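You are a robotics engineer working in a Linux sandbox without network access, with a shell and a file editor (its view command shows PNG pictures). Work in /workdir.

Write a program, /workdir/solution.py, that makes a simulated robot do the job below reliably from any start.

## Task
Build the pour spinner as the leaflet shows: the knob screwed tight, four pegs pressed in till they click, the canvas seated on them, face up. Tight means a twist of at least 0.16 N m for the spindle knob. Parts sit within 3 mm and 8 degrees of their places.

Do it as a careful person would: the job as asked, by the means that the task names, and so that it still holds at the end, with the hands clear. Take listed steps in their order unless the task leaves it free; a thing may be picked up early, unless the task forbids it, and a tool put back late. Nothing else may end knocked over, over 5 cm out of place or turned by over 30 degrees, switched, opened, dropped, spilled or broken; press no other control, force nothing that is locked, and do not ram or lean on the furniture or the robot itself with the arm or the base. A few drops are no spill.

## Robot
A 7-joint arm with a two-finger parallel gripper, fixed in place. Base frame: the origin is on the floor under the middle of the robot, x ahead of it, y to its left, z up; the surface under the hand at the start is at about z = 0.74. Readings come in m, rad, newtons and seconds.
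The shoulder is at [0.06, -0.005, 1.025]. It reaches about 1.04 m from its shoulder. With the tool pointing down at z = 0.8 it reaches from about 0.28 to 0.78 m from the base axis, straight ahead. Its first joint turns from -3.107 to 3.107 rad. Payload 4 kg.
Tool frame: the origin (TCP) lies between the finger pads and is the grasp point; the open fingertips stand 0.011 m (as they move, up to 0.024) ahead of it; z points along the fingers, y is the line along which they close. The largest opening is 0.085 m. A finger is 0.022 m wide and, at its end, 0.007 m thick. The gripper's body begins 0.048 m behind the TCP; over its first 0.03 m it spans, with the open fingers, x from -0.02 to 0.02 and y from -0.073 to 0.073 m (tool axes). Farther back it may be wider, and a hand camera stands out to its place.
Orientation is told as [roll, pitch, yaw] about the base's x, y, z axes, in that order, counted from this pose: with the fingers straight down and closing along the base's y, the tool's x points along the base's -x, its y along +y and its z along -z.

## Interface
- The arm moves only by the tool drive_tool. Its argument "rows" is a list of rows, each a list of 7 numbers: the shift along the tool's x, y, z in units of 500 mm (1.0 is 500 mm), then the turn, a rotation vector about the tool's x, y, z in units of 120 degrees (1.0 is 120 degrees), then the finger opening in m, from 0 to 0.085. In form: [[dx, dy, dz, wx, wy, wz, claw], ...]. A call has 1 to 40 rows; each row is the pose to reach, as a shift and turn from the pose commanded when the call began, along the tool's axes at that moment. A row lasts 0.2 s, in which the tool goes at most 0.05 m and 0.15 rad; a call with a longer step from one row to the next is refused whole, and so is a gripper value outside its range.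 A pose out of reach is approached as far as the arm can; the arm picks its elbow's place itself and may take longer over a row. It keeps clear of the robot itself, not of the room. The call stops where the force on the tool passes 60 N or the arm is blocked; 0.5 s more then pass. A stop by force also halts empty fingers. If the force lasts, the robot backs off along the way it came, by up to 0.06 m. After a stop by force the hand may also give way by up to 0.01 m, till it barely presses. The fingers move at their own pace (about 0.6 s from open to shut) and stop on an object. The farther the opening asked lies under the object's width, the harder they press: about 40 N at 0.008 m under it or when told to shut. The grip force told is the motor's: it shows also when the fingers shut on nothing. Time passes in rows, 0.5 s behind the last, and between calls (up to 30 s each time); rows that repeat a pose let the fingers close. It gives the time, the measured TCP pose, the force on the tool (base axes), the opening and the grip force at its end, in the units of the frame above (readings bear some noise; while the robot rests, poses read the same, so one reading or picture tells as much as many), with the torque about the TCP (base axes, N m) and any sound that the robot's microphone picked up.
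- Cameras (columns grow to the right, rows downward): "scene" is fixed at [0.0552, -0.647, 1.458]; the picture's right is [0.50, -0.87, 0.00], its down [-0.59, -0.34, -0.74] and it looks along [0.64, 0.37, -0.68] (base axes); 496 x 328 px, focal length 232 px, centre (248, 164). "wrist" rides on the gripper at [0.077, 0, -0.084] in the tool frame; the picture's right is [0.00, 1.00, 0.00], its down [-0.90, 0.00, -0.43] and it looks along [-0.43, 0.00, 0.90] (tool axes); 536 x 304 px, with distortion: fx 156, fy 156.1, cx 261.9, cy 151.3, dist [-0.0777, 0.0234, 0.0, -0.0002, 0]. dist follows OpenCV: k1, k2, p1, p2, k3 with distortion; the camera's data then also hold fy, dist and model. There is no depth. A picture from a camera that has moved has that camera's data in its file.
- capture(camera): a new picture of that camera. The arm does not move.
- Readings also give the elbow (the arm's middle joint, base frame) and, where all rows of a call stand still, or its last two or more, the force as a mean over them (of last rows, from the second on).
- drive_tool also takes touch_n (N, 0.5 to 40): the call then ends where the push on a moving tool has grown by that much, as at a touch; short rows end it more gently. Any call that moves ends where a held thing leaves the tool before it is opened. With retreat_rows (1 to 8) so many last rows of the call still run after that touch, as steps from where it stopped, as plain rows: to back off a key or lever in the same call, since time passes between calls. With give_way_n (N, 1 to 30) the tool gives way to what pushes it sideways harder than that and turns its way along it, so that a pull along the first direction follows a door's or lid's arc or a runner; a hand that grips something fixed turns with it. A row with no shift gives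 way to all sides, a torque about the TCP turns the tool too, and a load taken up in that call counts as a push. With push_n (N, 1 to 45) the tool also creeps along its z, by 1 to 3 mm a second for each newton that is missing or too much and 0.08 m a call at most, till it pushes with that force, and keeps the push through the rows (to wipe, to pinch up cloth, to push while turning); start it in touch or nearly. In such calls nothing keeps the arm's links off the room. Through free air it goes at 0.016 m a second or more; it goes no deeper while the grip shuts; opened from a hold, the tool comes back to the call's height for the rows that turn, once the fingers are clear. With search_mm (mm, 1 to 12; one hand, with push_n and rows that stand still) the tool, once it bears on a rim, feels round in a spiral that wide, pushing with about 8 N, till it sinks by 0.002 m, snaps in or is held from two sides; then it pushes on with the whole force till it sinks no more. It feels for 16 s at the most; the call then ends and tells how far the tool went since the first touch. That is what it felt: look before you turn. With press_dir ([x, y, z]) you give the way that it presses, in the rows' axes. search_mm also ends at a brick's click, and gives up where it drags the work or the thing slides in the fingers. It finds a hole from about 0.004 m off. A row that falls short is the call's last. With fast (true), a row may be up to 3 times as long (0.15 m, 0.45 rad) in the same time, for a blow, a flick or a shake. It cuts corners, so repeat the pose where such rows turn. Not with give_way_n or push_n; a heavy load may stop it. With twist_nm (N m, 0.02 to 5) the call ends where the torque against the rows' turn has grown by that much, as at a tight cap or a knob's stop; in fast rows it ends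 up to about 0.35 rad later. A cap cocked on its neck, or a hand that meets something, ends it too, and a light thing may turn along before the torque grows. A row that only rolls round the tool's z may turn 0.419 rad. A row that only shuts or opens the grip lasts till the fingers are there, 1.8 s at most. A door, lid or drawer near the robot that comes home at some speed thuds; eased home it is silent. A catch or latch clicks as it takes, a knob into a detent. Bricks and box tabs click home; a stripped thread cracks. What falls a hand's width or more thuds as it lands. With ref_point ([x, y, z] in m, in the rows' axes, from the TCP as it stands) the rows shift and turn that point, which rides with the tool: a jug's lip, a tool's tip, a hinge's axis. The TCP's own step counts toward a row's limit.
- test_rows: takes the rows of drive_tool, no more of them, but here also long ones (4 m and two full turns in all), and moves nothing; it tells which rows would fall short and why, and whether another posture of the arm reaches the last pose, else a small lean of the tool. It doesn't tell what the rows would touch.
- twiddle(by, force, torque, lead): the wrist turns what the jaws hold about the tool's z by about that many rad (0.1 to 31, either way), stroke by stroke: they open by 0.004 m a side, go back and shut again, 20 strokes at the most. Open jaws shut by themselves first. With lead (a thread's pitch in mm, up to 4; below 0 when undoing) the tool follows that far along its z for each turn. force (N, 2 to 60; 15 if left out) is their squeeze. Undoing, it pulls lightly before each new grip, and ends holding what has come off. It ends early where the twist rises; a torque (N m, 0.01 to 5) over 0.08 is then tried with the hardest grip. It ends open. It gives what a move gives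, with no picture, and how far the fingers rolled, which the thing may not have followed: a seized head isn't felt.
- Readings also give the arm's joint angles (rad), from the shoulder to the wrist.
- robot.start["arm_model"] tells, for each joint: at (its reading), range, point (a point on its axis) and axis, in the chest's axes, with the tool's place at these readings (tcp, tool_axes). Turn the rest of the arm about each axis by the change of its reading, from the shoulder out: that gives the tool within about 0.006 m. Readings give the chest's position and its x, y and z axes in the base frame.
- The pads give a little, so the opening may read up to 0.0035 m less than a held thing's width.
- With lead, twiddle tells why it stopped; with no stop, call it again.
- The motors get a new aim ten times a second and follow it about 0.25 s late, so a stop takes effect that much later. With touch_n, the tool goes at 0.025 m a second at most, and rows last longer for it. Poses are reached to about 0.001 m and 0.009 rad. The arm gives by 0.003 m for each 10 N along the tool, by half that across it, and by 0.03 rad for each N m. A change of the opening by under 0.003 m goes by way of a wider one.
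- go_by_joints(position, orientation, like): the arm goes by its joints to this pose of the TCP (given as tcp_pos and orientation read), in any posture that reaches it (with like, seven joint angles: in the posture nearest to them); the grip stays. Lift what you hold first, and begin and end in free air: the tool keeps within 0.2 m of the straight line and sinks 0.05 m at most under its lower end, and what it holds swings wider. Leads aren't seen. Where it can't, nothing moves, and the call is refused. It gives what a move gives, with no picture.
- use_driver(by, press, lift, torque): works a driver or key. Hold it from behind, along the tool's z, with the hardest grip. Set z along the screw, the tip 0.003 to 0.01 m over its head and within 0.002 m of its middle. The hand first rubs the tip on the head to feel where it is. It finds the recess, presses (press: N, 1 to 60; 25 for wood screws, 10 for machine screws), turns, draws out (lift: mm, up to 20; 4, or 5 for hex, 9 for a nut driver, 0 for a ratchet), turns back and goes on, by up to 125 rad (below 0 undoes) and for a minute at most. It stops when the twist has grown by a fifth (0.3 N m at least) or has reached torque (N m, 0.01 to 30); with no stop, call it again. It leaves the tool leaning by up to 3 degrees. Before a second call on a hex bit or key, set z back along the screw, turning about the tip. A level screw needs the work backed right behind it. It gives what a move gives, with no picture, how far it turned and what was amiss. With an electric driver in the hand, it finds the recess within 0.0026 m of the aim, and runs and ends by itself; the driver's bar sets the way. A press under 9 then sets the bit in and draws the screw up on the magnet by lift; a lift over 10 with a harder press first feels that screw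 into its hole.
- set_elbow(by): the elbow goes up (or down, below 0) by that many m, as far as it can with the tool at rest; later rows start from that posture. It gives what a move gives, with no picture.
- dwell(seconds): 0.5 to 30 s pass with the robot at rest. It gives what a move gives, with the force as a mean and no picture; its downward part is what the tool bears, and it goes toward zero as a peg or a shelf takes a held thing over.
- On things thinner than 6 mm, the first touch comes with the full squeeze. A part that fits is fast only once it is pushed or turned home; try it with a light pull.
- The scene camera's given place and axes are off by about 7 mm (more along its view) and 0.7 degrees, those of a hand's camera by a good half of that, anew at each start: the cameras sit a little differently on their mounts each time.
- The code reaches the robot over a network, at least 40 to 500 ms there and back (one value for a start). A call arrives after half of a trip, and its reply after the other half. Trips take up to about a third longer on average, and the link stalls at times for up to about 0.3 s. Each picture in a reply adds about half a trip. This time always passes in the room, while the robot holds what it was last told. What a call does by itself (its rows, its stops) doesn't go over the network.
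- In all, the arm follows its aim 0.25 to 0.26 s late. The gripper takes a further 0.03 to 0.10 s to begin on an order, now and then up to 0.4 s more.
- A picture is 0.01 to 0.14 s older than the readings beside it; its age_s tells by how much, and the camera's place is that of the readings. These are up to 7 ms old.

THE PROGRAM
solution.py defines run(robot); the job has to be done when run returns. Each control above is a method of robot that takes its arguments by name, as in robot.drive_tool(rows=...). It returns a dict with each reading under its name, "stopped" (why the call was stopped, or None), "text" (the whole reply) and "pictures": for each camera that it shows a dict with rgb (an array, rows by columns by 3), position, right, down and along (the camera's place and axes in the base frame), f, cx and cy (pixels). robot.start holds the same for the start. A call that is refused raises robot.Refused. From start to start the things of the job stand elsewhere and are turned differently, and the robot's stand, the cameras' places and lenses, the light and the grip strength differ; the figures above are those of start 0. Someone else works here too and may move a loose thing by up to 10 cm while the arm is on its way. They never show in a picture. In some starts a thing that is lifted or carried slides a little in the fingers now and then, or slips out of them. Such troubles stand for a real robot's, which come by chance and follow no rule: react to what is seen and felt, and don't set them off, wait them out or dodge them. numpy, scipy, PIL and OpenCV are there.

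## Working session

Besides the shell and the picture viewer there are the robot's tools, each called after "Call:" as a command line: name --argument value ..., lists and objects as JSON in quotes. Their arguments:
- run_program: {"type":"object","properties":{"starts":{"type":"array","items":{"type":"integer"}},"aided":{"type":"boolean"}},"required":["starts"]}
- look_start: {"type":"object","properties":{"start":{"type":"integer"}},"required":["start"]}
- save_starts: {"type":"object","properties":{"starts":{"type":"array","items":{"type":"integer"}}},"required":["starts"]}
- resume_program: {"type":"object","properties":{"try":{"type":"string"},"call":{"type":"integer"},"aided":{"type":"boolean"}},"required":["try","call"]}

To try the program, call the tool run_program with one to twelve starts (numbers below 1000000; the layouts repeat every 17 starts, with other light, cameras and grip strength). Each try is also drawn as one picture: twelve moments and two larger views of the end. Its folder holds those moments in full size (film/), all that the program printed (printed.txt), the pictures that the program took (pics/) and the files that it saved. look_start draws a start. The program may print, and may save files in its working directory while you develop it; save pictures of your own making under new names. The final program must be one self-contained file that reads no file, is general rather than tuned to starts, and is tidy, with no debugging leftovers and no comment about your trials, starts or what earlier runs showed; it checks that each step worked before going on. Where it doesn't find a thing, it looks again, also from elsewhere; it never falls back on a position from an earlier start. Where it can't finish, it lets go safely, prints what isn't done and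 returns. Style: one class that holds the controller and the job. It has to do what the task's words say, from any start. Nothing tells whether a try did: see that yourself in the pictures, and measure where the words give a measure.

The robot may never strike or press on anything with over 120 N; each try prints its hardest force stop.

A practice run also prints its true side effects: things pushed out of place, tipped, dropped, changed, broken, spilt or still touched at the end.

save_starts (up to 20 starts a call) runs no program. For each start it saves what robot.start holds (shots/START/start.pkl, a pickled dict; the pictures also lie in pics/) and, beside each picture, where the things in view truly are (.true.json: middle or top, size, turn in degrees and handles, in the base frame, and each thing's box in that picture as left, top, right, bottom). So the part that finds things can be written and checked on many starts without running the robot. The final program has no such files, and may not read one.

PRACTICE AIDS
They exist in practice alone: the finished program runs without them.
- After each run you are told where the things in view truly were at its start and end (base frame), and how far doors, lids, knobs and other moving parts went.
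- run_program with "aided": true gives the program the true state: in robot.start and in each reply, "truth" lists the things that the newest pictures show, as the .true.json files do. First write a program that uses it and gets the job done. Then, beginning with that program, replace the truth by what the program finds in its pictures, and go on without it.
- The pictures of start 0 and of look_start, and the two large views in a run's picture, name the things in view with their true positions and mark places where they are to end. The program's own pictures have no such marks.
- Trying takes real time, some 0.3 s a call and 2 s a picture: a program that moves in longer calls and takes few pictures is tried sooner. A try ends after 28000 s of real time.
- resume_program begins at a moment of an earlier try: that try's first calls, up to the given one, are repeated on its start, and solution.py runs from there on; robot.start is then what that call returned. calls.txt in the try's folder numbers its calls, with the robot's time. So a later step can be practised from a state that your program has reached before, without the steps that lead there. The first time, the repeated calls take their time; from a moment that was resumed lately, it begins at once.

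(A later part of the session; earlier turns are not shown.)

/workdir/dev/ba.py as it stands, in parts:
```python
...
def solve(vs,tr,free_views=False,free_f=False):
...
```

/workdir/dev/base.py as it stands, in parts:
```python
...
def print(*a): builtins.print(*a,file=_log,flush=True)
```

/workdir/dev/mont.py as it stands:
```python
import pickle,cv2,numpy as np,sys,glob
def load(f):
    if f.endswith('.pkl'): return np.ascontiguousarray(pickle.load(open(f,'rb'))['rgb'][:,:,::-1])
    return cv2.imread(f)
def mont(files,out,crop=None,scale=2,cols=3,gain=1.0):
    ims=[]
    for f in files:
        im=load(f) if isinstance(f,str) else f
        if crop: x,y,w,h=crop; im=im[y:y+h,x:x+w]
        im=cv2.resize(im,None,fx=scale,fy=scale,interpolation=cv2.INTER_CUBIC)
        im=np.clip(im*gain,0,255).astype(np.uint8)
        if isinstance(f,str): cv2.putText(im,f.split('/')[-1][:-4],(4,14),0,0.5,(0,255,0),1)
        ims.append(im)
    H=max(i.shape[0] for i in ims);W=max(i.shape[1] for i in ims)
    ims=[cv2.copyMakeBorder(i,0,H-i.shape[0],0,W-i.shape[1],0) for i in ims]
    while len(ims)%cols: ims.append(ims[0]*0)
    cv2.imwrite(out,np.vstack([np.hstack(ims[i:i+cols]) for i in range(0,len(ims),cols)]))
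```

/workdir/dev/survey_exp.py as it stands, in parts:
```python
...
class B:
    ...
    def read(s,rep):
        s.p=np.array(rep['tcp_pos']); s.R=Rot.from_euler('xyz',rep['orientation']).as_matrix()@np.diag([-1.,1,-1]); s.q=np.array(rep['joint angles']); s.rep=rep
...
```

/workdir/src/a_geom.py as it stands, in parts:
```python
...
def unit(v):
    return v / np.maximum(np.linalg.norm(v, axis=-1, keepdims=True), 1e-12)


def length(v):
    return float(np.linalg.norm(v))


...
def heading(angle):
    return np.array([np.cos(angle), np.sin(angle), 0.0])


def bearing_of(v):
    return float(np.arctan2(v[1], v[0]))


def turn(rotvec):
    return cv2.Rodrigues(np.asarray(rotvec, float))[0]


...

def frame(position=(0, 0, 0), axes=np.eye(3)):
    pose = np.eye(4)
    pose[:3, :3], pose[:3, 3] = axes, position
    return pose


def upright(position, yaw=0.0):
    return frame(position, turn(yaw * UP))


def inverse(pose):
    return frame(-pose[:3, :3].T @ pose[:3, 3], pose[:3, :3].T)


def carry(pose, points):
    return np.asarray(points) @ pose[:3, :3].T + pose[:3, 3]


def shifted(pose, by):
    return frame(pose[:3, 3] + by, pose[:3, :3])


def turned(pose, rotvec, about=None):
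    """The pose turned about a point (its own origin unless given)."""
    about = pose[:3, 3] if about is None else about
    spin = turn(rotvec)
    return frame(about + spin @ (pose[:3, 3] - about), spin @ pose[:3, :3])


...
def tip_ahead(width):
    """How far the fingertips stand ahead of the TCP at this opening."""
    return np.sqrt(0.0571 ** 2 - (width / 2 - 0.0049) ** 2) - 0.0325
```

View /workdir/v/a.png

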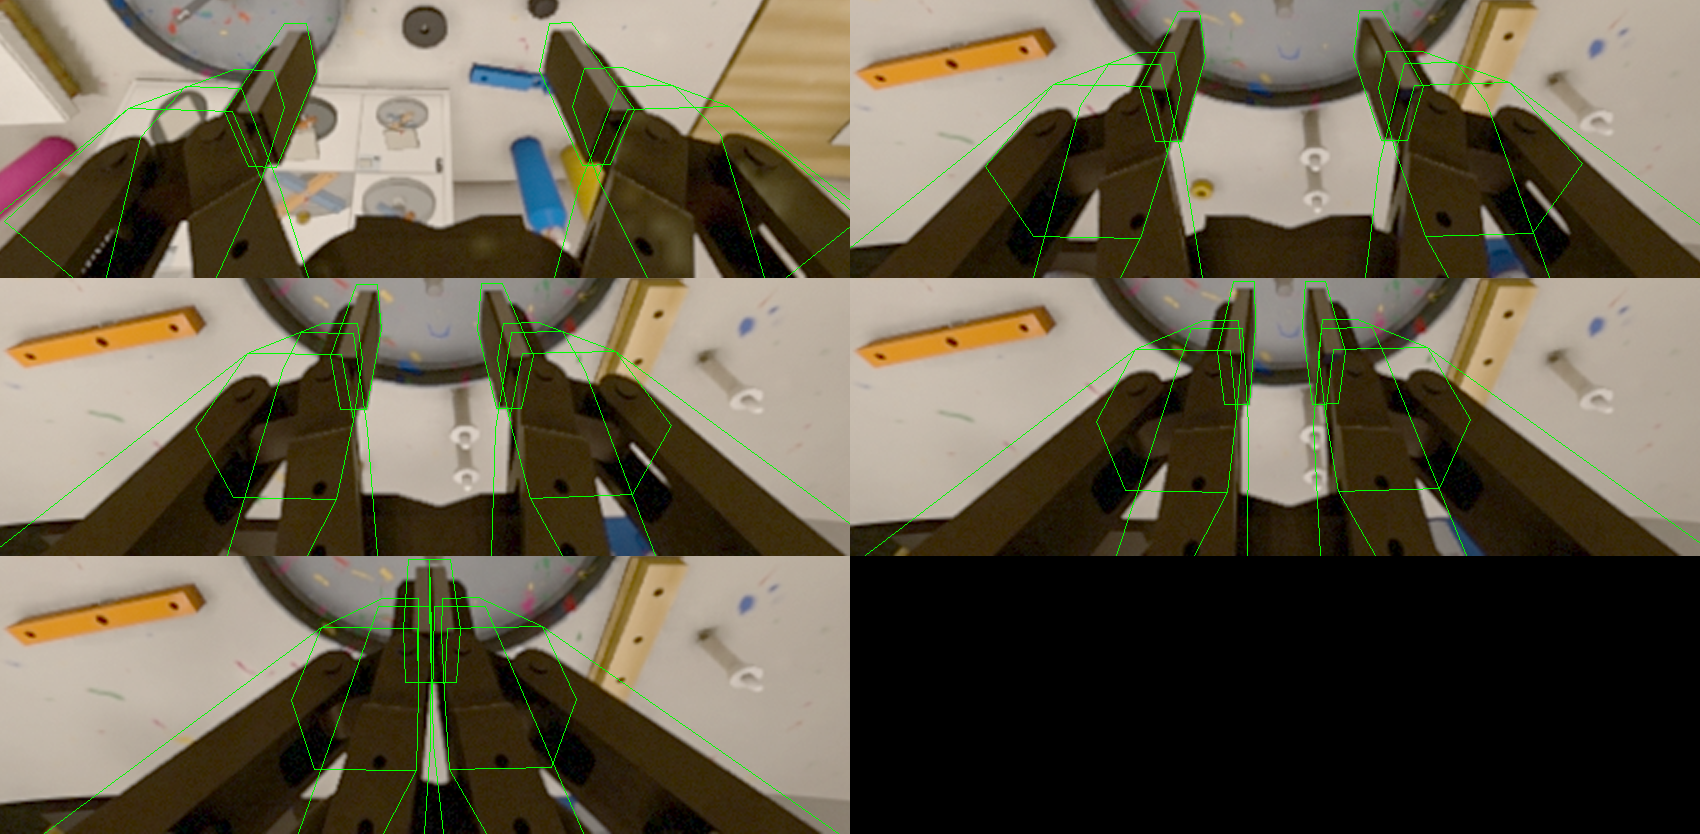

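```bash
cd /workdir; cat > src/b_shapes.py <<'EOF'

# ---------------------------------------------------------------- shapes
# A shape is a set of turned walls (z0, z1, r0, r1, bore) and blocks (low corner, high corner)
# with the edges that a camera sees on it. Its origin is the middle of its underside.

def shape(walls=(), blocks=(), rings=(), lines=(), pitch=0.002):
    points, tangents = [], []
    for radius, z, *middle in rings:
        angles = np.linspace(0, 2 * np.pi, max(16, int(2 * np.pi * radius / pitch)), endpoint=False)
        spokes = np.c_[np.cos(angles), np.sin(angles), 0 * angles]
        points.append(radius * spokes + [*(middle or (0, 0)), z])
        tangents.append(np.cross(UP, spokes))
    for a, b in np.array(lines, float):
        count = max(2, int(length(b - a) / pitch))
        points.append(a + np.outer((np.arange(count) + 0.5) / count, b - a))
        tangents.append(np.tile(unit(b - a), (count, 1)))
    return Record(walls=walls, blocks=np.array(blocks, float), pitch=pitch,
                  points=np.vstack(points), tangents=np.vstack(tangents))


def corners(low, high):
    return np.array([[x, y, z] for x in (low[0], high[0]) for y in (low[1], high[1])
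                     for z in (low[2], high[2])])


def block_lines(low, high):
    ends = corners(low, high)
    return [(ends[i], ends[i | bit]) for i in range(8) for bit in (1, 2, 4) if not i & bit]


def slab(x, y, z, rings=(), pitch=0.004):
    block = (-x / 2, -y / 2, 0), (x / 2, y / 2, z)
    return shape(blocks=[block], lines=block_lines(*block), rings=rings, pitch=pitch)


def puck(radius, height, marks=()):
    return shape(walls=[(0, height, radius, radius, 0)], pitch=0.0015,
                 rings=[(radius, 0), (radius, height)] + [(mark, height) for mark in marks])


def spinner_arm(notch_up):
    half, side, height, notch = 0.088, 0.011, 0.014, 0.0114
    rings = [(0.00415, height, way * PEG_RADIUS, 0) for way in (-1, 1)]
    if not notch_up:
        return slab(2 * half, 2 * side, height, rings + [(0.0053, height)], 0.003)
    ends = [((-half, -side, 0), (-notch, side, height)), ((notch, -side, 0), (half, side, height))]
    middle = (-half, -side, 0), (half, side, height / 2)
    return shape(blocks=ends + [middle], lines=block_lines(*ends[0]) + block_lines(*ends[1]),
                 rings=rings + [(0.0053, height / 2)], pitch=0.003)


PEG_RADIUS = 0.0725
TRAY_RADIUS, TRAY_FLOOR, TRAY_RIM = 0.13, 0.010, 0.030
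SHAPES = {
    "bearing": puck(0.017, 0.011, (0.015, 0.009, 0.005)),
    "hub": puck(0.025, 0.014, (0.005,)),
    "blue arm": spinner_arm(True),
    "orange arm": spinner_arm(False),
    "collar": puck(0.0128, 0.010, (0.005,)),
    "knob": shape(walls=[(0, 0.013, 0.016, 0.016, 0), (0.013, 0.0175, 0.012, 0.012, 0)],
                  rings=[(0.016, 0), (0.016, 0.013), (0.012, 0.0175)], pitch=0.0015),
    "peg": shape(walls=[(0, 0.009, 0.0038, 0.0038, 0), (0.009, 0.038, 0.008, 0.008, 0),
                        (0.038, 0.045, 0.010, 0.012, 0), (0.045, 0.055, 0.0048, 0.004, 0)],
                 rings=[(0.0038, 0), (0.008, 0.009), (0.012, 0.045), (0.004, 0.055)], pitch=0.0015),
    "canvas": slab(0.15, 0.15, 0.016),
    "rack": slab(0.2, 0.044, 0.016),
    "rest": slab(0.17, 0.06, 0.04),
    "tray": shape(walls=[(0, TRAY_RIM, TRAY_RADIUS, TRAY_RADIUS, TRAY_RADIUS - 0.004),
                         (0, TRAY_FLOOR, TRAY_RADIUS, TRAY_RADIUS, 0),
                         (0, 0.03, 0.022, 0.016, 0), (0.03, 0.09, 0.005, 0.005, 0)],
                  rings=[(TRAY_RADIUS, 0), (TRAY_RADIUS, TRAY_RIM), (TRAY_RADIUS - 0.004, TRAY_RIM)],
                  pitch=0.005),
}


def distance_to(body, points):
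    """Signed distance from points (in the shape's frame) to the shape."""
    nearest = np.full(points.shape[:-1], np.inf)
    radius, z = np.hypot(points[..., 0], points[..., 1]), points[..., 2]
    for z0, z1, r0, r1, bore in body.walls:
        across = radius - np.interp(z, (z0, z1), (r0, r1))
        across = np.maximum(across, bore - radius) if bore else across
        along = np.maximum(z0 - z, z - z1)
        outside = np.hypot(np.maximum(across, 0), np.maximum(along, 0))
        nearest = np.minimum(nearest, outside + np.minimum(np.maximum(across, along), 0))
    for low, high in body.blocks:
        over = np.maximum(low - points, points - high)
        outside = np.linalg.norm(np.maximum(over, 0), axis=-1)
        nearest = np.minimum(nearest, outside + np.minimum(over.max(-1), 0))
    return nearest


def outline(body, pose, eye, others=()):
    """Edge points and their directions (base frame) that are in sight from `eye`."""
    local_eye = carry(inverse(pose), eye)
    points, tangents = [body.points], [body.tangents]
    away, side = np.hypot(*local_eye[:2]), bearing_of(local_eye)
    for z0, z1, r0, r1, _ in body.walls:
        grazing = (r0 + (local_eye[2] - z0) * (r1 - r0) / (z1 - z0)) / max(away, 1e-6)
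        if abs(grazing) < 0.95:
            count = max(1, int((z1 - z0) / body.pitch))
            for way in (-1, 1):
                spoke = heading(side + way * np.arccos(grazing))
                a, b = r0 * spoke + z0 * UP, r1 * spoke + z1 * UP
                points.append(a + np.outer((np.arange(count) + 0.5) / count, b - a))
                tangents.append(np.tile(unit(b - a), (count, 1)))
    points, tangents = carry(pose, np.vstack(points)), np.vstack(tangents) @ pose[:3, :3].T
    sight = points[:, None] + unit(eye - points)[:, None] * np.geomspace(0.001, 0.09, 18)[:, None]
    seen = distance_to(body, carry(inverse(pose), sight)).min(1) > -0.0002
    for other, place in others:
        seen &= distance_to(other, carry(inverse(place), sight)).min(1) > -0.0002
    return points[seen], tangents[seen]


def hand_pieces(width):
    """Convex pieces of the fingers (tool frame), each given by its corners."""
    tip, gap, pieces = tip_ahead(width), width / 2, []
    for way in (-1, 1):
        pad = corners((-0.011, gap, tip - 0.038), (0.011, gap + 0.0075, tip))
        neck = corners((-0.008, gap + 0.004, tip - 0.038), (0.008, gap + 0.014, tip - 0.02))
        heel = corners((-0.0135, gap + 0.004, tip - 0.064), (0.0135, gap + 0.029, tip - 0.046))
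        link = corners((-0.02, gap + 0.001, tip - 0.052), (0.02, gap + 0.014, tip - 0.041))
        root = corners((-0.02, 0.006, -0.085), (0.02, 0.02, -0.075))
        knuckle = corners((-0.0135, 0.045, -0.095), (0.0135, 0.071, -0.078))
        pieces += [piece * (1, way, 1) for piece in
                   (pad, np.r_[neck, heel], np.r_[link, root], np.r_[heel, knuckle])]
    return pieces

EOF
cat > src/c_views.py <<'EOF'

# ---------------------------------------------------------------- pictures

def make_view(picture, tool=None, width=OPEN):
    """A picture with its camera; `tool` is the tool's pose if the camera rides on it."""
    u, _, vt = np.linalg.svd(np.array([picture[k] for k in ("right", "down", "along")]).T)
    rgb = picture["rgb"].astype(np.float32)
    view = Record(rgb=rgb, tool=tool, width=width, told=frame(picture["position"], u @ vt),
                  focal=np.array([picture["f"], picture.get("fy", picture["f"])]),
                  centre=np.array([picture["cx"], picture["cy"]]),
                  dist=np.array(picture.get("dist", np.zeros(5)), float))
    return mounted(view, np.eye(4))


def mounted(view, mount):
    """Puts the camera where the mount's correction says, and masks the fingers."""
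    view.camera = view.told @ mount
    view.eye = view.camera[:3, 3]
    rows, columns = view.rgb.shape[:2]
    clear = np.zeros((rows, columns), np.uint8)
    clear[2:-2, 2:-2] = 1
    if view.tool is not None:
        clear[int(0.87 * rows):] = 0
        for piece in hand_pieces(view.width):
            pixels = np.clip(project(view, carry(view.tool, piece)), -2000, 2000)
            cv2.fillConvexPoly(clear, cv2.convexHull(np.round(pixels).astype(np.int32)), 0)
    view.clear = cv2.erode(clear, np.ones((3, 3), np.uint8)).astype(np.float32)
    return view


def project(view, points, camera=None):
    camera = view.camera if camera is None else camera
    local = (points - camera[:3, 3]) @ camera[:3, :3]
    flat = np.clip(local[..., :2] / np.maximum(local[..., 2:], 1e-3), -6, 6)
    x, y = flat[..., 0], flat[..., 1]
    k1, k2, p1, p2, k3 = view.dist
    r2 = x * x + y * y
    gain = 1 + r2 * (k1 + r2 * (k2 + r2 * k3))
    bent = np.stack([x * gain + 2 * p1 * x * y + p2 * (r2 + 2 * x * x),
                     y * gain + 2 * p2 * x * y + p1 * (r2 + 2 * y * y)], -1)
    return bent * view.focal + view.centre


def sample(image, pixels, method=cv2.INTER_LINEAR, border=cv2.BORDER_CONSTANT):
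    grid = np.clip(pixels, -9, 9999).astype(np.float32)
    if grid.ndim == 2:
        return cv2.remap(image, grid[None], None, method, borderMode=border)[0]
    return cv2.remap(image, grid, None, method, borderMode=border)


def sight_lines(view, body, pose, others=()):
    """The shape's visible edge points with their pixels and edge normals in a picture."""
    points, tangents = outline(body, pose, view.eye, others)
    pixels = project(view, points)
    run = project(view, points + 0.0002 * tangents) - pixels
    keep = sample(view.clear, pixels) > 0.99 if len(points) else np.zeros(0, bool)
    share = np.minimum(np.linalg.norm(run, axis=1) / 0.0002 * body.pitch, 2.0)
    normals = unit(run)[:, ::-1] * (1, -1)
    return points[keep], pixels[keep], normals[keep], share[keep]


def edge_profiles(view, pixels, normals, reach):
    """Contrast along each normal, less the contrast across it, at quarter-pixel steps."""
    steps = np.arange(-reach - 0.5, reach + 0.51, 0.25)
    line = pixels[:, None] + steps[:, None] * normals[:, None]
    along = 0.75 * normals[:, None, ::-1] * (1, -1)
    left, right = (sample(view.rgb, line + way * along, cv2.INTER_CUBIC, cv2.BORDER_REPLICATE)
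                   for way in (-1, 1))
    middle = (left + right) / 2
    step = np.linalg.norm(middle[:, 4:] - middle[:, :-4], axis=2)
    slant = np.linalg.norm(left - right, axis=2)[:, 2:-2] / 1.5
    level = np.linalg.norm(middle, axis=2).mean(1, keepdims=True) + 40
    return steps[2:-2], step / level, slant / level


def find_edges(view, pixels, normals, reach):
    """Offset of the best edge near each pixel, and how much it is to be trusted (0 to 1)."""
    steps, step, slant = edge_profiles(view, pixels, normals, reach)
    inner = step[:, 1:-1]
    peak = (inner >= step[:, :-2]) & (inner > step[:, 2:])
    clean = np.maximum(inner - slant[:, 1:-1], 0) * peak
    best = np.argmax(np.sqrt(clean) * np.exp(-(steps[1:-1] / reach) ** 2), axis=1)
    rows = np.arange(len(pixels))
    a, b, c = step[rows, best], step[rows, best + 1], step[rows, best + 2]
    offset = steps[best + 1] + 0.125 * np.clip((a - c) / np.minimum(a - 2 * b + c, -1e-9), -1, 1)
    strength = clean[rows, best] ** 2
    return offset, strength / (strength + 0.025 ** 2)


def fit(views, body, pose, slack, others=(), reaches=(4, 3, 2, 1.5, 1.5), about=None, axes=np.eye(3)):
    """Moves a shape onto the edges in the pictures.

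    `slack` is how far it may be off: three shifts and three turns along `axes`, 0 where fixed.
    Returns its pose, the share of its outline that lies on edges, and how much outline was seen.
    """
    slack, total = np.asarray(slack, float), np.zeros(6)
    pivot = np.zeros(3) if about is None else about
    support = seen = 0.0
    for reach in reaches:
        middle, rows = carry(pose, pivot), []
        for view in views:
            points, pixels, normals, share = sight_lines(view, body, pose, others)
            if len(points) < 6:
                continue
            offset, trust = find_edges(view, pixels, normals, reach)
            pull = np.stack([((project(view, points + 1e-4 * axis) - pixels) * normals).sum(1) / 1e-4
                             for axis in axes.T], 1)
            rows.append(np.c_[pull, np.cross((points - middle) @ axes, pull), offset, trust, share])
        if not rows:
            return Record(pose=pose, support=0.0, seen=0.0)
        rows = np.vstack(rows)
        slope, (offset, trust, share) = rows[:, :6] * slack, rows[:, 6:].T
        move = np.zeros(6)
        for scale in (reach, reach / 2, reach / 3):
            weight = share * trust / (1 + ((offset - slope @ move) / scale) ** 2) ** 2 / 2
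            move = np.linalg.solve(slope.T @ (slope * weight[:, None]) + np.eye(6),
                                   slope.T @ (weight * offset) - total)
        total += move
        pose = shifted(turned(pose, axes @ (move * slack)[3:], middle), axes @ (move * slack)[:3])
        seen = share.sum()
        support = (share * trust * np.exp(-((offset - slope @ move) / 0.9) ** 2)).sum() / seen
    return Record(pose=pose, support=support, seen=seen)


def overhead(views, area, height, cell=0.002):
    """The pictures laid flat on a level: mean edge direction, median colour and cover."""
    xs, ys = np.arange(area[0], area[1], cell), np.arange(area[2], area[3], cell)
    grid = np.stack([*np.meshgrid(xs, ys, indexing="ij"), np.full((len(xs), len(ys)), height)], -1)
    edges, cover, colours = np.zeros(grid.shape[:2] + (2,), np.float32), 0, []
    for view in views:
        pixels = project(view, grid)
        flat = np.maximum(sample(view.rgb, pixels, cv2.INTER_CUBIC, cv2.BORDER_REPLICATE), 0)
        rise, away = view.eye[2] - height, np.linalg.norm(grid - view.eye, axis=2)
        sharpness = np.clip(view.focal[0] * cell * 1.5 * rise / away ** 2, 0, 1) ** 2
        clear = cv2.erode(sample(view.clear, pixels), np.ones((3, 3), np.uint8))
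        weight = (sharpness * (clear > 0.99)).astype(np.float32)
        light = cv2.GaussianBlur(np.log(flat + 20), (0, 0), 0.6)
        gx, gy = (cv2.Scharr(light, -1, *way) / 32 for way in ((0, 1), (1, 0)))
        doubled = np.dstack([(gx * gx - gy * gy).sum(2), 2 * (gx * gy).sum(2)])
        edges += doubled * (weight / (np.linalg.norm(doubled, axis=2) + 0.05 ** 2))[..., None]
        cover = cover + weight
        colours.append((flat, weight))
    layers, weights = map(np.array, zip(*colours))
    order = np.argsort(layers.sum(3), axis=0)
    middle = np.argmax(np.cumsum(np.take_along_axis(weights, order, 0), 0) >= cover / 2, axis=0)
    colour = np.take_along_axis(layers, np.take_along_axis(order, middle[None], 0)[..., None], 0)[0]
    return Record(grid=grid, cell=cell, colour=colour, cover=cover,
                  edges=edges / (cover + 0.05)[..., None])


def match(level, body, height, yaw=0.0):
    """How well the shape's edges at that height fit a level's edges, for every place on it."""
    on_level = (abs(body.points[:, 2] - height) < 0.0021) & (abs(body.tangents[:, 2]) < 0.1)
    points = body.points[on_level] @ turn(yaw * UP).T / level.cell
    doubled = 2 * (np.arctan2(body.tangents[on_level, 1], body.tangents[on_level, 0]) + yaw)
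    half = int(np.abs(points[:, :2]).max()) + 2
    kernel = np.zeros((2 * half + 1, 2 * half + 1, 2), np.float32)
    i, j = np.round(points[:, :2] + half).astype(int).T
    np.add.at(kernel, (i, j), -np.c_[np.cos(doubled), np.sin(doubled)] / len(points))
    return sum(cv2.filter2D(level.edges[..., k], -1, kernel[..., k], borderType=cv2.BORDER_CONSTANT)
               for k in (0, 1))


def peaks(score, count, apart, floor):
    score, found = score.copy(), []
    while len(found) < count and score.max() > floor:
        i, j = np.unravel_index(score.argmax(), score.shape)
        found.append((i, j))
        score[max(0, i - apart):i + apart + 1, max(0, j - apart):j + apart + 1] = -np.inf
    return found

EOF
cat > dev/lib.py <<'EOF'
import sys,pickle,json,glob,time,os
for f in sorted(glob.glob('/workdir/src/[a-y]_*.py')): exec(compile(open(f).read(),f,'exec'))
sys.path.insert(0,'/workdir/dev')
from mont import mont
np.set_printoptions(precision=4, suppress=True, linewidth=200)
def V(pic):
    if isinstance(pic,str): pic=pickle.load(open(pic,'rb'))
    v=make_view(pic,frame(pic['tcp'],pic['R']) if 'dist' in pic else None,pic.get('width') or 0.085); v.truth=pic.get('truth'); return v
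def mount_of(x): x=np.array(x)*1e-3; return frame(x[:3],turn(x[3:6]))
M0=mount_of([-1.74,0.7,6.99,1.04,1.08,2.84])
def draw(v,things,scale=5,pad=12,gamma=0.7,size=None):
    U=[sight_lines(v,b,p)[1] for b,p in things]
    A=np.vstack(U+[project(v,things[0][1][:3,3][None])]); lo=np.floor(A.min(0)-pad).astype(int); hi=np.ceil(A.max(0)+pad).astype(int)
    if size: scale=size/max(hi-lo)
    M=np.array([[scale,0,-lo[0]*scale],[0,scale,-lo[1]*scale]],float)
    im=cv2.warpAffine(v.rgb[:,:,::-1],M,tuple(((hi-lo)*scale).astype(int).tolist()),flags=cv2.INTER_CUBIC)
    im=(np.clip(im/255,0,1)**gamma*255).astype(np.uint8)
    for u in U:
        for q in np.round((u-lo)*scale).astype(int): cv2.rectangle(im,tuple(q.tolist()),tuple((q+(scale>3)).tolist()),(0,255,0),-1)
    return im
NAMES={'ball bearing':'bearing','hub disc':'hub','brass collar':'collar','blue spinner arm':'blue arm','orange spinner arm':'orange arm','spindle knob':'knob','canvas peg':'peg','square canvas':'canvas','peg rack':'rack','canvas rest':'rest','spinner base':'tray'}
EOF
cat > dev/t_tray.py <<'EOF'
exec(open('/workdir/dev/lib.py').read())
for i in range(17):
    s=pickle.load(open(f'shots/{i}/start.pkl','rb'))
    T=frame(s['tcp_pos'],np.diag([-1.,1,-1]))
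    out=[]
    for vs in ([make_view(s['pictures']['wrist'],T)],[make_view(s['pictures']['scene'])]):
        t=time.time()
        L=overhead(vs,(0.25,1.0,-0.75,0.5),TABLE+TRAY_RIM,0.005); sc=match(L,SHAPES['tray'],TRAY_RIM)
        for p in peaks(sc,2,10,0):
            f=fit(vs,SHAPES['tray'],upright([*L.grid[p][:2],TABLE]),[.01,.01,.005,0,0,0])
            out.append(f'{f.pose[:3,3].round(3)} {sc[p]:.2f} {f.support:.2f}')
    print(i,*out,round(time.time()-t,2))
EOF
python dev/t_tray.py
```

```text
0 [ 0.613 -0.313  0.736] 0.70 0.52 [0.591 0.395 0.738] 0.33 0.23 [ 0.613 -0.315  0.739] 0.81 0.66 [0.588 0.397 0.743] 0.33 0.41 0.4
1 [ 0.609 -0.36   0.738] 0.71 0.53 [ 0.598 -0.306  0.745] 0.34 0.19 [ 0.631 -0.382  0.747] 0.76 0.68 [ 0.618 -0.333  0.748] 0.55 0.54 0.27
2 [ 0.663 -0.299  0.743] 0.76 0.42 [ 0.675 -0.346  0.743] 0.50 0.51 [ 0.678 -0.318  0.737] 0.84 0.59 [ 0.659 -0.27   0.743] 0.34 0.34 0.31
3 [ 0.614 -0.363  0.743] 0.72 0.49 [0.719 0.325 0.742] 0.32 0.24 [ 0.617 -0.321  0.739] 0.73 0.71 [ 0.634 -0.366  0.737] 0.36 0.73 0.29
4 [ 0.614 -0.322  0.734] 0.70 0.50 [0.636 0.381 0.736] 0.31 0.22 [ 0.61  -0.329  0.742] 0.84 0.62 [0.839 0.384 0.739] 0.34 0.34 0.34
5 [ 0.615 -0.077  0.737] 0.74 0.45 [ 0.662 -0.07   0.737] 0.30 0.22 [ 0.616 -0.083  0.742] 0.79 0.68 [ 0.73  -0.398  0.74 ] 0.32 0.32 0.22
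6 [ 0.672 -0.324  0.746] 0.80 0.64 [ 0.682 -0.379  0.74 ] 0.31 0.27 [ 0.665 -0.312  0.74 ] 0.71 0.67 [0.472 0.414 0.739] 0.33 0.24 0.2
7 [ 0.612 -0.165  0.735] 0.78 0.37 [0.807 0.067 0.74 ] 0.35 0.23 [ 0.625 -0.17   0.738] 0.84 0.70 [ 0.631 -0.224  0.743] 0.45 0.40 0.33
8 [ 0.617 -0.305  0.746] 0.81 0.44 [ 0.647 -0.356  0.746] 0.44 0.26 [ 0.617 -0.325  0.74 ] 0.85 0.61 [0.837 0.386 0.74 ] 0.36 0.43 0.23
9 [ 0.627 -0.269  0.739] 0.87 0.63 [ 0.622 -0.207  0.742] 0.34 0.26 [ 0.623 -0.267  0.741] 0.75 0.73 [ 0.603 -0.211  0.746] 0.59 0.48 0.2
10 [ 0.612 -0.083  0.729] 0.71 0.55 [ 0.56  -0.408  0.741] 0.32 0.21 [ 0.633 -0.064  0.738] 0.86 0.73 [ 0.625 -0.01   0.743] 0.37 0.30 0.2
11 [ 0.608 -0.372  0.733] 0.83 0.54 [ 0.623 -0.323  0.744] 0.34 0.23 [ 0.603 -0.355  0.741] 0.72 0.67 [ 0.621 -0.394  0.741] 0.40 0.73 0.18
12 [ 0.673 -0.322  0.738] 0.68 0.68 [0.472 0.387 0.739] 0.36 0.26 [ 0.674 -0.32   0.734] 0.84 0.72 [ 0.666 -0.385  0.748] 0.35 0.32 0.18
13 [ 0.606 -0.207  0.738] 0.73 0.49 [ 0.65  -0.212  0.737] 0.27 0.30 [ 0.624 -0.233  0.736] 0.86 0.69 [ 0.623 -0.293  0.746] 0.35 0.39 0.16
14 [ 0.61  -0.313  0.733] 0.76 0.56 [0.715 0.389 0.739] 0.34 0.23 [ 0.623 -0.324  0.74 ] 0.86 0.70 [ 0.624 -0.376  0.739] 0.36 0.35 0.19
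15 [ 0.623 -0.273  0.739] 0.85 0.67 [ 0.609 -0.219  0.74 ] 0.32 0.18 [ 0.631 -0.277  0.744] 0.70 0.73 [ 0.608 -0.234  0.746] 0.39 0.51 0.18
16 [ 0.656 -0.216  0.745] 0.71 0.41 [ 0.732 -0.526  0.741] 0.29 0.26 [ 0.676 -0.223  0.745] 0.67 0.69 [ 0.65  -0.187  0.748] 0.44 0.59 0.25
```

```bash
cd /workdir; (cat src/a_geom.py src/b_shapes.py src/c_views.py; sed -e "s/^    T=\[np.array.*/    L=overhead([make_view(robot.start['pictures']['wrist'],frame(b.p,b.R))],(0.25,1.0,-0.75,0.5),TABLE+TRAY_RIM,0.005); T=L.grid[peaks(match(L,SHAPES['tray'],TRAY_RIM),1,10,0)[0]]/" dev/survey_exp.py) > solution.py; tail -14 solution.py | head -4
```

```text
        rep=s.r.capture(camera=c); s.keep(c,rep['pictures'][c],rep.get('truth'))
def run(robot):
    b=B(robot)
    L=overhead([make_view(robot.start['pictures']['wrist'],frame(b.p,b.R))],(0.25,1.0,-0.75,0.5),TABLE+TRAY_RIM,0.005); T=L.grid[peaks(match(L,SHAPES['tray'],TRAY_RIM),1,10,0)[0]]
```

Call:
run_program --starts '[102,103,106,108,111,112,113,114,115,116,117,118]' --aided true

```text
start 102: the program ran to its end; ended at 32 s after 23 calls; force stops 0; side effects: none; picture: runs/014_start102/film.png
truly, at the start (base frame, m): ball bearing middle [0.501, 0.108, 0.745], turned -154.0 degrees; hub disc middle [0.684, -0.111, 0.747], turned -69.0 degrees; brass collar middle [0.331, -0.234, 0.745], turned 91.0 degrees; blue spinner arm middle [0.771, 0.033, 0.747], turned -102.0 degrees; orange spinner arm middle [0.519, -0.042, 0.747], turned 103.0 degrees; square canvas middle [0.719, -0.624, 0.788], turned -89.0 degrees; canvas peg middle [0.486, -0.575, 0.767], turned -162.0 degrees; canvas peg middle [0.371, -0.54, 0.75], turned 111.0 degrees; canvas peg middle [0.388, -0.355, 0.767], turned 135.0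 degrees; canvas peg middle [0.451, -0.349, 0.767], turned -141.0 degrees; spindle knob middle [0.654, 0.019, 0.749], turned 99.0 degrees
truly, at the end (base frame, m): hub disc middle [0.684, -0.111, 0.747], turned -69.0 degrees; brass collar middle [0.331, -0.234, 0.745], turned 91.0 degrees; blue spinner arm middle [0.771, 0.033, 0.747], turned -102.0 degrees; orange spinner arm middle [0.519, -0.042, 0.747], turned 103.0 degrees; square canvas middle [0.719, -0.624, 0.788], turned -89.0 degrees; canvas peg middle [0.486, -0.575, 0.767], turned -162.0 degrees; canvas peg middle [0.371, -0.54, 0.75], turned 111.0 degrees; canvas peg middle [0.388, -0.355, 0.767], turned 135.0 degrees; canvas peg middle [0.451, -0.349, 0.767], turned -141.0 degrees; spindle knob middle [0.654, 0.019, 0.749], turned 99.0 degrees; peg rack middle [0.475, -0.498, 0.748], turned -91.0 degrees; canvas rest middle [0.719, -0.624, 0.76], turned -89.0 degrees; spinner base middle [0.621, -0.32, 0.785], turned -90.0 degrees

start 103: the program ran to its end; ended at 26 s after 23 calls; force stops 0; side effects: none; picture: runs/014_start103/film.png
truly, at the start (base frame, m): ball bearing middle [0.474, -0.147, 0.745], turned -57.0 degrees; hub disc middle [0.348, -0.086, 0.747], turned 93.0 degrees; brass collar middle [0.657, -0.133, 0.745], turned -20.0 degrees; blue spinner arm middle [0.611, -0.191, 0.747], turned -1.0 degrees; orange spinner arm middle [0.641, -0.011, 0.747], turned 80.0 degrees; square canvas middle [0.672, -0.743, 0.788], turned -97.0 degrees; canvas peg middle [0.393, -0.524, 0.767], turned 2.0 degrees; canvas peg middle [0.697, -0.623, 0.767], turned -118.0 degrees; canvas peg middle [0.338, -0.574, 0.767], turned -3.0 degrees; canvas peg middle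 [0.362, -0.431, 0.767], turned -117.0 degrees; spindle knob middle [0.717, -0.037, 0.749], turned 9.0 degrees; blue squeeze bottle middle [0.906, -0.01, 0.819], turned -90.0 degrees
truly, at the end (base frame, m): ball bearing middle [0.474, -0.147, 0.745], turned -57.0 degrees; hub disc middle [0.348, -0.086, 0.747], turned 93.0 degrees; brass collar middle [0.657, -0.133, 0.745], turned -20.0 degrees; blue spinner arm middle [0.611, -0.191, 0.747], turned -1.0 degrees; orange spinner arm middle [0.641, -0.011, 0.747], turned 80.0 degrees; square canvas middle [0.672, -0.743, 0.788], turned -97.0 degrees; canvas peg middle [0.393, -0.524, 0.767], turned 2.0 degrees; canvas peg middle [0.338, -0.574, 0.767], turned -3.0 degrees; canvas peg middle [0.362, -0.431, 0.767], turned -117.0 degrees; spindle knob middle [0.717, -0.037, 0.749], turned 9.0 degrees; peg rack middle [0.606, -0.56, 0.748], turned -90.0 degrees; canvas rest middle [0.672, -0.743, 0.76], turned -97.0 degrees; spinner base middle [0.621, -0.37, 0.785], turned -90.0 degrees

start 106: the program ran to its end; ended at 28 s after 23 calls; force stops 0; side effects: none; picture: runs/014_start106/film.png
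truly, at the start (base frame, m): ball bearing middle [0.84, 0.095, 0.745], turned -86.0 degrees; hub disc middle [0.653, -0.128, 0.747], turned -88.0 degrees; brass collar middle [0.575, 0.015, 0.745], turned -152.0 degrees; blue spinner arm middle [0.612, -0.048, 0.747], turned 169.0 degrees; orange spinner arm middle [0.426, -0.119, 0.747], turned 63.0 degrees; square canvas middle [0.636, -0.603, 0.788], turned -94.0 degrees; canvas peg middle [0.421, -0.517, 0.767], turned 179.0 degrees; canvas peg middle [0.398, -0.288, 0.767], turned -52.0 degrees; canvas peg middle [0.365, -0.414, 0.767], turned -97.0 degrees; canvas peg middle [0.598, -0.483, 0.767], turned -55.0 degrees; spindle knob middle [0.744, 0.07, 0.749], turned 11.0 degrees; spout ring middle [0.572, 0.513, 0.753], turned -65.0 degrees
truly, at the end (base frame, m): ball bearing middle [0.84, 0.095, 0.745], turned -86.0 degrees; hub disc middle [0.653, -0.128, 0.747], turned -88.0 degrees; brass collar middle [0.575, 0.015, 0.745], turned -152.0 degrees; blue spinner arm middle [0.612, -0.048, 0.747], turned 169.0 degrees; orange spinner arm middle [0.426, -0.119, 0.747], turned 63.0 degrees; square canvas middle [0.636, -0.603, 0.788], turned -94.0 degrees; canvas peg middle [0.421, -0.517, 0.767], turned 179.0 degrees; canvas peg middle [0.398, -0.288, 0.767], turned -52.0 degrees; canvas peg middle [0.365, -0.414, 0.767], turned -97.0 degrees; canvas peg middle [0.598, -0.483, 0.767], turned -55.0 degrees; spindle knob middle [0.744, 0.07, 0.749], turned 11.0 degrees; peg rack middle [0.606, -0.51, 0.748], turned -90.0 degrees; canvas rest middle [0.636, -0.603, 0.76], turned -94.0 degrees; spinner base middle [0.621, -0.32, 0.785], turned -90.0 degrees

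start 108: the program ran to its end; ended at 38 s after 23 calls; force stops 0; side effects: none; picture: runs/014_start108/film.png
truly, at the start (base frame, m): ball bearing middle [0.768, -0.074, 0.745], turned -6.0 degrees; hub disc middle [0.769, 0.061, 0.747], turned -68.0 degrees; brass collar middle [0.76, -0.15, 0.745], turned 5.0 degrees; blue spinner arm middle [0.653, -0.069, 0.747], turned 70.0 degrees; orange spinner arm middle [0.41, -0.253, 0.747], turned 142.0 degrees; square canvas middle [0.61, -0.654, 0.788], turned -89.0 degrees; canvas peg middle [0.571, -0.493, 0.767], turned -89.0 degrees; canvas peg middle [0.49, -0.402, 0.767], turned -164.0 degrees; canvas peg middle [0.465, -0.504, 0.767], turned 69.0 degrees; canvas peg middle [0.674, -0.482, 0.75], turned 26.0 degrees; spindle knob middle [0.566, -0.003, 0.749], turned 25.0 degrees
truly, at the end (base frame, m): ball bearing middle [0.768, -0.074, 0.745], turned -6.0 degrees; hub disc middle [0.769, 0.061, 0.747], turned -68.0 degrees; blue spinner arm middle [0.653, -0.069, 0.747], turned 70.0 degrees; orange spinner arm middle [0.41, -0.253, 0.747], turned 142.0 degrees; square canvas middle [0.61, -0.654, 0.788], turned -89.0 degrees; canvas peg middle [0.571, -0.493, 0.767], turned -89.0 degrees; canvas peg middle [0.49, -0.402, 0.767], turned -164.0 degrees; canvas peg middle [0.465, -0.504, 0.767], turned 69.0 degrees; canvas peg middle [0.674, -0.482, 0.75], turned 26.0 degrees; spindle knob middle [0.566, -0.003, 0.749], turned 25.0 degrees; canvas rest middle [0.61, -0.654, 0.76], turned -89.0 degrees; peg rack middle [0.708, -0.547, 0.748], turned -113.0 degrees; spinner base middle [0.671, -0.32, 0.785], turned -90.0 degrees

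start 111: the program ran to its end; ended at 27 s after 23 calls; force stops 0; side effects: none; picture: runs/014_start111/film.png
truly, at the start (base frame, m): ball bearing middle [0.394, -0.194, 0.745], turned -40.0 degrees; hub disc middle [0.571, 0.075, 0.747], turned -136.0 degrees; brass collar middle [0.704, -0.04, 0.745], turned 85.0 degrees; blue spinner arm middle [0.587, -0.095, 0.747], turned -3.0 degrees; orange spinner arm middle [0.385, 0.007, 0.747], turned 81.0 degrees; square canvas middle [0.598, -0.578, 0.788], turned -79.0 degrees; canvas peg middle [0.408, -0.544, 0.767], turned -18.0 degrees; canvas peg middle [0.448, -0.193, 0.767], turned 86.0 degrees; canvas peg middle [0.353, -0.39, 0.767], turned 64.0 degrees; canvas peg middle [0.729, -0.528, 0.767], turned -147.0 degrees; spindle knob middle [0.593, -0.003, 0.749], turned 165.0 degrees
truly, at the end (base frame, m): ball bearing middle [0.394, -0.194, 0.745], turned -40.0 degrees; hub disc middle [0.571, 0.075, 0.747], turned -136.0 degrees; brass collar middle [0.704, -0.04, 0.745], turned 85.0 degrees; blue spinner arm middle [0.587, -0.095, 0.747], turned -3.0 degrees; orange spinner arm middle [0.385, 0.007, 0.747], turned 81.0 degrees; square canvas middle [0.598, -0.578, 0.788], turned -79.0 degrees; canvas peg middle [0.408, -0.544, 0.767], turned -18.0 degrees; canvas peg middle [0.448, -0.193, 0.767], turned 86.0 degrees; canvas peg middle [0.353, -0.39, 0.767], turned 64.0 degrees; canvas peg middle [0.729, -0.528, 0.767], turned -147.0 degrees; spindle knob middle [0.593, -0.003, 0.749], turned 165.0 degrees; canvas rest middle [0.598, -0.578, 0.76], turned -79.0 degrees; peg rack middle [0.606, -0.46, 0.748], turned -90.0 degrees; spinner base middle [0.621, -0.27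, 0.785], turned -90.0 degrees

start 112: the program ran to its end; ended at 33 s after 23 calls; force stops 0; side effects: none; picture: runs/014_start112/film.png
truly, at the start (base frame, m): ball bearing middle [0.475, 0.1, 0.745], turned 141.0 degrees; hub disc middle [0.583, 0.269, 0.747], turned -112.0 degrees; brass collar middle [0.44, 0.292, 0.745], turned 116.0 degrees; blue spinner arm middle [0.652, 0.144, 0.747], turned -8.0 degrees; orange spinner arm middle [0.728, 0.219, 0.747], turned -167.0 degrees; square canvas middle [0.564, -0.44, 0.788], turned -72.0 degrees; canvas peg middle [0.747, -0.264, 0.767], turned -42.0 degrees; canvas peg middle [0.824, -0.312, 0.767], turned 143.0 degrees; canvas peg middle [0.694, -0.319, 0.767], turned 169.0 degrees; canvas peg middle [0.454, -0.199, 0.767], turned 131.0 degrees; spindle knob middle [0.47, 0.186, 0.749], turned 72.0 degrees; spinner base middle [0.621, -0.07, 0.785], turned -90.0 degrees
truly, at the end (base frame, m): ball bearing middle [0.475, 0.1, 0.745], turned 141.0 degrees; hub disc middle [0.583, 0.269, 0.747], turned -112.0 degrees; blue spinner arm middle [0.652, 0.144, 0.747], turned -8.0 degrees; orange spinner arm middle [0.728, 0.219, 0.747], turned -167.0 degrees; square canvas middle [0.564, -0.44, 0.788], turned -72.0 degrees; canvas peg middle [0.824, -0.312, 0.767], turned 143.0 degrees; canvas peg middle [0.694, -0.319, 0.767], turned 169.0 degrees; canvas peg middle [0.454, -0.199, 0.767], turned 131.0 degrees; spindle knob middle [0.47, 0.186, 0.749], turned 72.0 degrees; canvas rest middle [0.564, -0.44, 0.76], turned -72.0 degrees; peg rack middle [0.606, -0.26, 0.748], turned -90.0 degrees; spinner base middle [0.621, -0.07, 0.785], turned -90.0 degrees

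start 113: the program ran to its end; ended at 28 s after 23 calls; force stops 0; side effects: none; picture: runs/014_start113/film.png
truly, at the start (base frame, m): ball bearing middle [0.492, -0.127, 0.745], turned -37.0 degrees; hub disc middle [0.616, -0.041, 0.747], turned -166.0 degrees; brass collar middle [0.487, -0.012, 0.745], turned 155.0 degrees; blue spinner arm middle [0.653, -0.176, 0.747], turned 25.0 degrees; orange spinner arm middle [0.533, 0.074, 0.747], turned 149.0 degrees; square canvas middle [0.601, -0.71, 0.788], turned -119.0 degrees; canvas peg middle [0.339, -0.487, 0.767], turned -76.0 degrees; canvas peg middle [0.405, -0.452, 0.767], turned -2.0 degrees; canvas peg middle [0.418, -0.306, 0.767], turned -122.0 degrees; canvas peg middle [0.738, -0.603, 0.767], turned -153.0 degrees; spindle knob middle [0.381, -0.249, 0.749], turned 63.0 degrees
truly, at the end (base frame, m): ball bearing middle [0.492, -0.127, 0.745], turned -37.0 degrees; hub disc middle [0.616, -0.041, 0.747], turned -166.0 degrees; blue spinner arm middle [0.653, -0.176, 0.747], turned 25.0 degrees; orange spinner arm middle [0.533, 0.074, 0.747], turned 149.0 degrees; square canvas middle [0.601, -0.71, 0.788], turned -119.0 degrees; canvas peg middle [0.339, -0.487, 0.767], turned -76.0 degrees; canvas peg middle [0.405, -0.452, 0.767], turned -2.0 degrees; canvas peg middle [0.418, -0.306, 0.767], turned -122.0 degrees; spindle knob middle [0.381, -0.249, 0.749], turned 63.0 degrees; canvas rest middle [0.601, -0.71, 0.76], turned -119.0 degrees; peg rack middle [0.606, -0.56, 0.748], turned -90.0 degrees; spinner base middle [0.621, -0.37, 0.785], turned -90.0 degrees

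start 114: the program ran to its end; ended at 28 s after 23 calls; force stops 0; side effects: none; picture: runs/014_start114/film.png
truly, at the start (base frame, m): ball bearing middle [0.756, -0.001, 0.745], turned 88.0 degrees; hub disc middle [0.715, -0.087, 0.747], turned -143.0 degrees; brass collar middle [0.6, -0.135, 0.745], turned 56.0 degrees; blue spinner arm middle [0.428, -0.157, 0.747], turned 71.0 degrees; orange spinner arm middle [0.602, 0.016, 0.747], turned -116.0 degrees; square canvas middle [0.781, -0.654, 0.788], turned -100.0 degrees; canvas peg middle [0.485, -0.355, 0.767], turned 164.0 degrees; canvas peg middle [0.463, -0.289, 0.767], turned -70.0 degrees; canvas peg middle [0.433, -0.484, 0.767], turned 26.0 degrees; canvas peg middle [0.722, -0.538, 0.774], turned -92.0 degrees; spindle knob middle [0.672, 0.188, 0.749], turned -172.0 degrees; spinner base middle [0.671, -0.32, 0.785], turned -90.0 degrees; peg rack middle [0.647, -0.536, 0.748], turned -92.0 degrees
truly, at the end (base frame, m): ball bearing middle [0.756, -0.001, 0.745], turned 88.0 degrees; hub disc middle [0.715, -0.087, 0.747], turned -143.0 degrees; brass collar middle [0.6, -0.135, 0.745], turned 56.0 degrees; blue spinner arm middle [0.428, -0.157, 0.747], turned 71.0 degrees; orange spinner arm middle [0.602, 0.016, 0.747], turned -116.0 degrees; square canvas middle [0.781, -0.654, 0.788], turned -100.0 degrees; canvas peg middle [0.485, -0.355, 0.767], turned 164.0 degrees; canvas peg middle [0.463, -0.289, 0.767], turned -70.0 degrees; canvas peg middle [0.433, -0.484, 0.767], turned 26.0 degrees; spindle knob middle [0.672, 0.188, 0.749], turned -172.0 degrees; peg rack middle [0.647, -0.536, 0.748], turned -92.0 degrees; canvas rest middle [0.781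, -0.654, 0.76], turned -100.0 degrees; spinner base middle [0.671, -0.32, 0.785], turned -90.0 degrees

start 115: the program ran to its end; ended at 28 s after 23 calls; force stops 0; side effects: none; picture: runs/014_start115/film.png
truly, at the start (base frame, m): ball bearing middle [0.511, 0.199, 0.745], turned -115.0 degrees; hub disc middle [0.627, 0.242, 0.747], turned -168.0 degrees; brass collar middle [0.356, 0.031, 0.745], turned 11.0 degrees; blue spinner arm middle [0.399, -0.072, 0.747], turned 40.0 degrees; orange spinner arm middle [0.602, 0.003, 0.747], turned 43.0 degrees; square canvas middle [0.685, -0.598, 0.788], turned -84.0 degrees; canvas peg middle [0.485, -0.41, 0.767], turned -102.0 degrees; canvas peg middle [0.635, -0.386, 0.767], turned 58.0 degrees; canvas peg middle [0.67, -0.397, 0.75], turned -86.0 degrees; canvas peg middle [0.451, -0.236, 0.767], turned -29.0 degrees
truly, at the end (base frame, m): hub disc middle [0.627, 0.242, 0.747], turned -168.0 degrees; brass collar middle [0.356, 0.031, 0.745], turned 11.0 degrees; blue spinner arm middle [0.399, -0.072, 0.747], turned 40.0 degrees; orange spinner arm middle [0.602, 0.003, 0.747], turned 43.0 degrees; square canvas middle [0.685, -0.598, 0.788], turned -84.0 degrees; canvas peg middle [0.485, -0.41, 0.767], turned -102.0 degrees; canvas peg middle [0.635, -0.386, 0.767], turned 58.0 degrees; canvas peg middle [0.67, -0.397, 0.75], turned -86.0 degrees; canvas peg middle [0.451, -0.236, 0.767], turned -29.0 degrees; peg rack middle [0.662, -0.45, 0.748], turned -56.0 degrees; canvas rest middle [0.685, -0.598, 0.76], turned -84.0 degrees; spinner base middle [0.621, -0.22, 0.785], turned -90.0 degrees

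start 116: the program ran to its end; ended at 28 s after 23 calls; force stops 0; side effects: none; picture: runs/014_start116/film.png
truly, at the start (base frame, m): ball bearing middle [0.717, -0.108, 0.745], turned -166.0 degrees; hub disc middle [0.616, 0.045, 0.747], turned 96.0 degrees; brass collar middle [0.723, -0.021, 0.745], turned -58.0 degrees; blue spinner arm middle [0.449, 0.089, 0.747], turned 40.0 degrees; orange spinner arm middle [0.565, -0.05, 0.747], turned -25.0 degrees; square canvas middle [0.608, -0.698, 0.788], turned -116.0 degrees; canvas peg middle [0.454, -0.384, 0.767], turned 139.0 degrees; canvas peg middle [0.696, -0.547, 0.75], turned 170.0 degrees; canvas peg middle [0.485, -0.561, 0.767], turned -150.0 degrees; canvas peg middle [0.818, -0.571, 0.767], turned -133.0 degrees; spindle knob middle [0.635, -0.149, 0.749], turned -69.0 degrees; spinner base middle [0.621, -0.32, 0.785], turned -90.0 degrees
truly, at the end (base frame, m): ball bearing middle [0.717, -0.108, 0.745], turned -166.0 degrees; hub disc middle [0.616, 0.045, 0.747], turned 96.0 degrees; blue spinner arm middle [0.449, 0.089, 0.747], turned 40.0 degrees; orange spinner arm middle [0.565, -0.05, 0.747], turned -25.0 degrees; square canvas middle [0.608, -0.698, 0.788], turned -116.0 degrees; canvas peg middle [0.454, -0.384, 0.767], turned 139.0 degrees; canvas peg middle [0.485, -0.561, 0.767], turned -150.0 degrees; spindle knob middle [0.635, -0.149, 0.749], turned -69.0 degrees; canvas rest middle [0.608, -0.698, 0.76], turned -116.0 degrees; peg rack middle [0.611, -0.501, 0.748], turned -88.0 degrees; spinner base middle [0.621, -0.32, 0.785], turned -90.0 degrees

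start 117: the program ran to its end; ended at 25 s after 23 calls; force stops 0; side effects: none; picture: runs/014_start117/film.png
truly, at the start (base frame, m): ball bearing middle [0.622, -0.1, 0.745], turned -10.0 degrees; hub disc middle [0.435, -0.188, 0.747], turned 127.0 degrees; brass collar middle [0.622, 0.007, 0.745], turned 12.0 degrees; blue spinner arm middle [0.735, 0.153, 0.747], turned -35.0 degrees; orange spinner arm middle [0.495, 0.138, 0.747], turned 3.0 degrees; square canvas middle [0.589, -0.654, 0.788], turned -72.0 degrees; canvas peg middle [0.374, -0.378, 0.767], turned -96.0 degrees; canvas peg middle [0.74, -0.537, 0.767], turned -92.0 degrees; canvas peg middle [0.456, -0.361, 0.767], turned 177.0 degrees; canvas peg middle [0.676, -0.527, 0.767], turned 85.0 degrees; spindle knob middle [0.393, -0.053, 0.749], turned -83.0 degrees
truly, at the end (base frame, m): hub disc middle [0.435, -0.188, 0.747], turned 127.0 degrees; orange spinner arm middle [0.495, 0.138, 0.747], turned 3.0 degrees; square canvas middle [0.589, -0.654, 0.788], turned -72.0 degrees; canvas peg middle [0.374, -0.378, 0.767], turned -96.0 degrees; canvas peg middle [0.74, -0.537, 0.767], turned -92.0 degrees; canvas peg middle [0.456, -0.361, 0.767], turned 177.0 degrees; canvas peg middle [0.676, -0.527, 0.767], turned 85.0 degrees; spindle knob middle [0.393, -0.053, 0.749], turned -83.0 degrees; canvas rest middle [0.589, -0.654, 0.76], turned -72.0 degrees; peg rack middle [0.606, -0.46, 0.748], turned -90.0 degrees; spinner base middle [0.621, -0.27, 0.785], turned -90.0 degrees

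start 118: the program ran to its end; ended at 31 s after 23 calls; force stops 0; side effects: none; picture: runs/014_start118/film.png
truly, at the start (base frame, m): ball bearing middle [0.689, 0.08, 0.745], turned 143.0 degrees; hub disc middle [0.769, -0.018, 0.747], turned 65.0 degrees; brass collar middle [0.547, 0.107, 0.745], turned 163.0 degrees; blue spinner arm middle [0.406, 0.018, 0.747], turned -144.0 degrees; orange spinner arm middle [0.79, 0.272, 0.747], turned 174.0 degrees; square canvas middle [0.716, -0.541, 0.788], turned -107.0 degrees; canvas peg middle [0.429, -0.427, 0.767], turned -124.0 degrees; canvas peg middle [0.393, -0.295, 0.767], turned -152.0 degrees; canvas peg middle [0.503, -0.167, 0.767], turned 156.0 degrees; canvas peg middle [0.485, -0.281, 0.767], turned -166.0 degrees; spindle knob middle [0.553, 0.022, 0.749], turned -95.0 degrees
truly, at the end (base frame, m): ball bearing middle [0.689, 0.08, 0.745], turned 143.0 degrees; hub disc middle [0.769, -0.018, 0.747], turned 65.0 degrees; brass collar middle [0.547, 0.107, 0.745], turned 163.0 degrees; blue spinner arm middle [0.406, 0.018, 0.747], turned -144.0 degrees; orange spinner arm middle [0.79, 0.272, 0.747], turned 174.0 degrees; square canvas middle [0.716, -0.541, 0.788], turned -107.0 degrees; canvas peg middle [0.429, -0.427, 0.767], turned -124.0 degrees; canvas peg middle [0.393, -0.295, 0.767], turned -152.0 degrees; canvas peg middle [0.503, -0.167, 0.767], turned 156.0 degrees; canvas peg middle [0.485, -0.281, 0.767], turned -166.0 degrees; spindle knob middle [0.553, 0.022, 0.749], turned -95.0 degrees; peg rack middle [0.656, -0.41, 0.748], turned -90.0 degrees; canvas rest middle [0.716, -0.541, 0.76], turned -107.0 degrees; spinner base middle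 [0.671, -0.22, 0.785], turned -90.0 degrees
```

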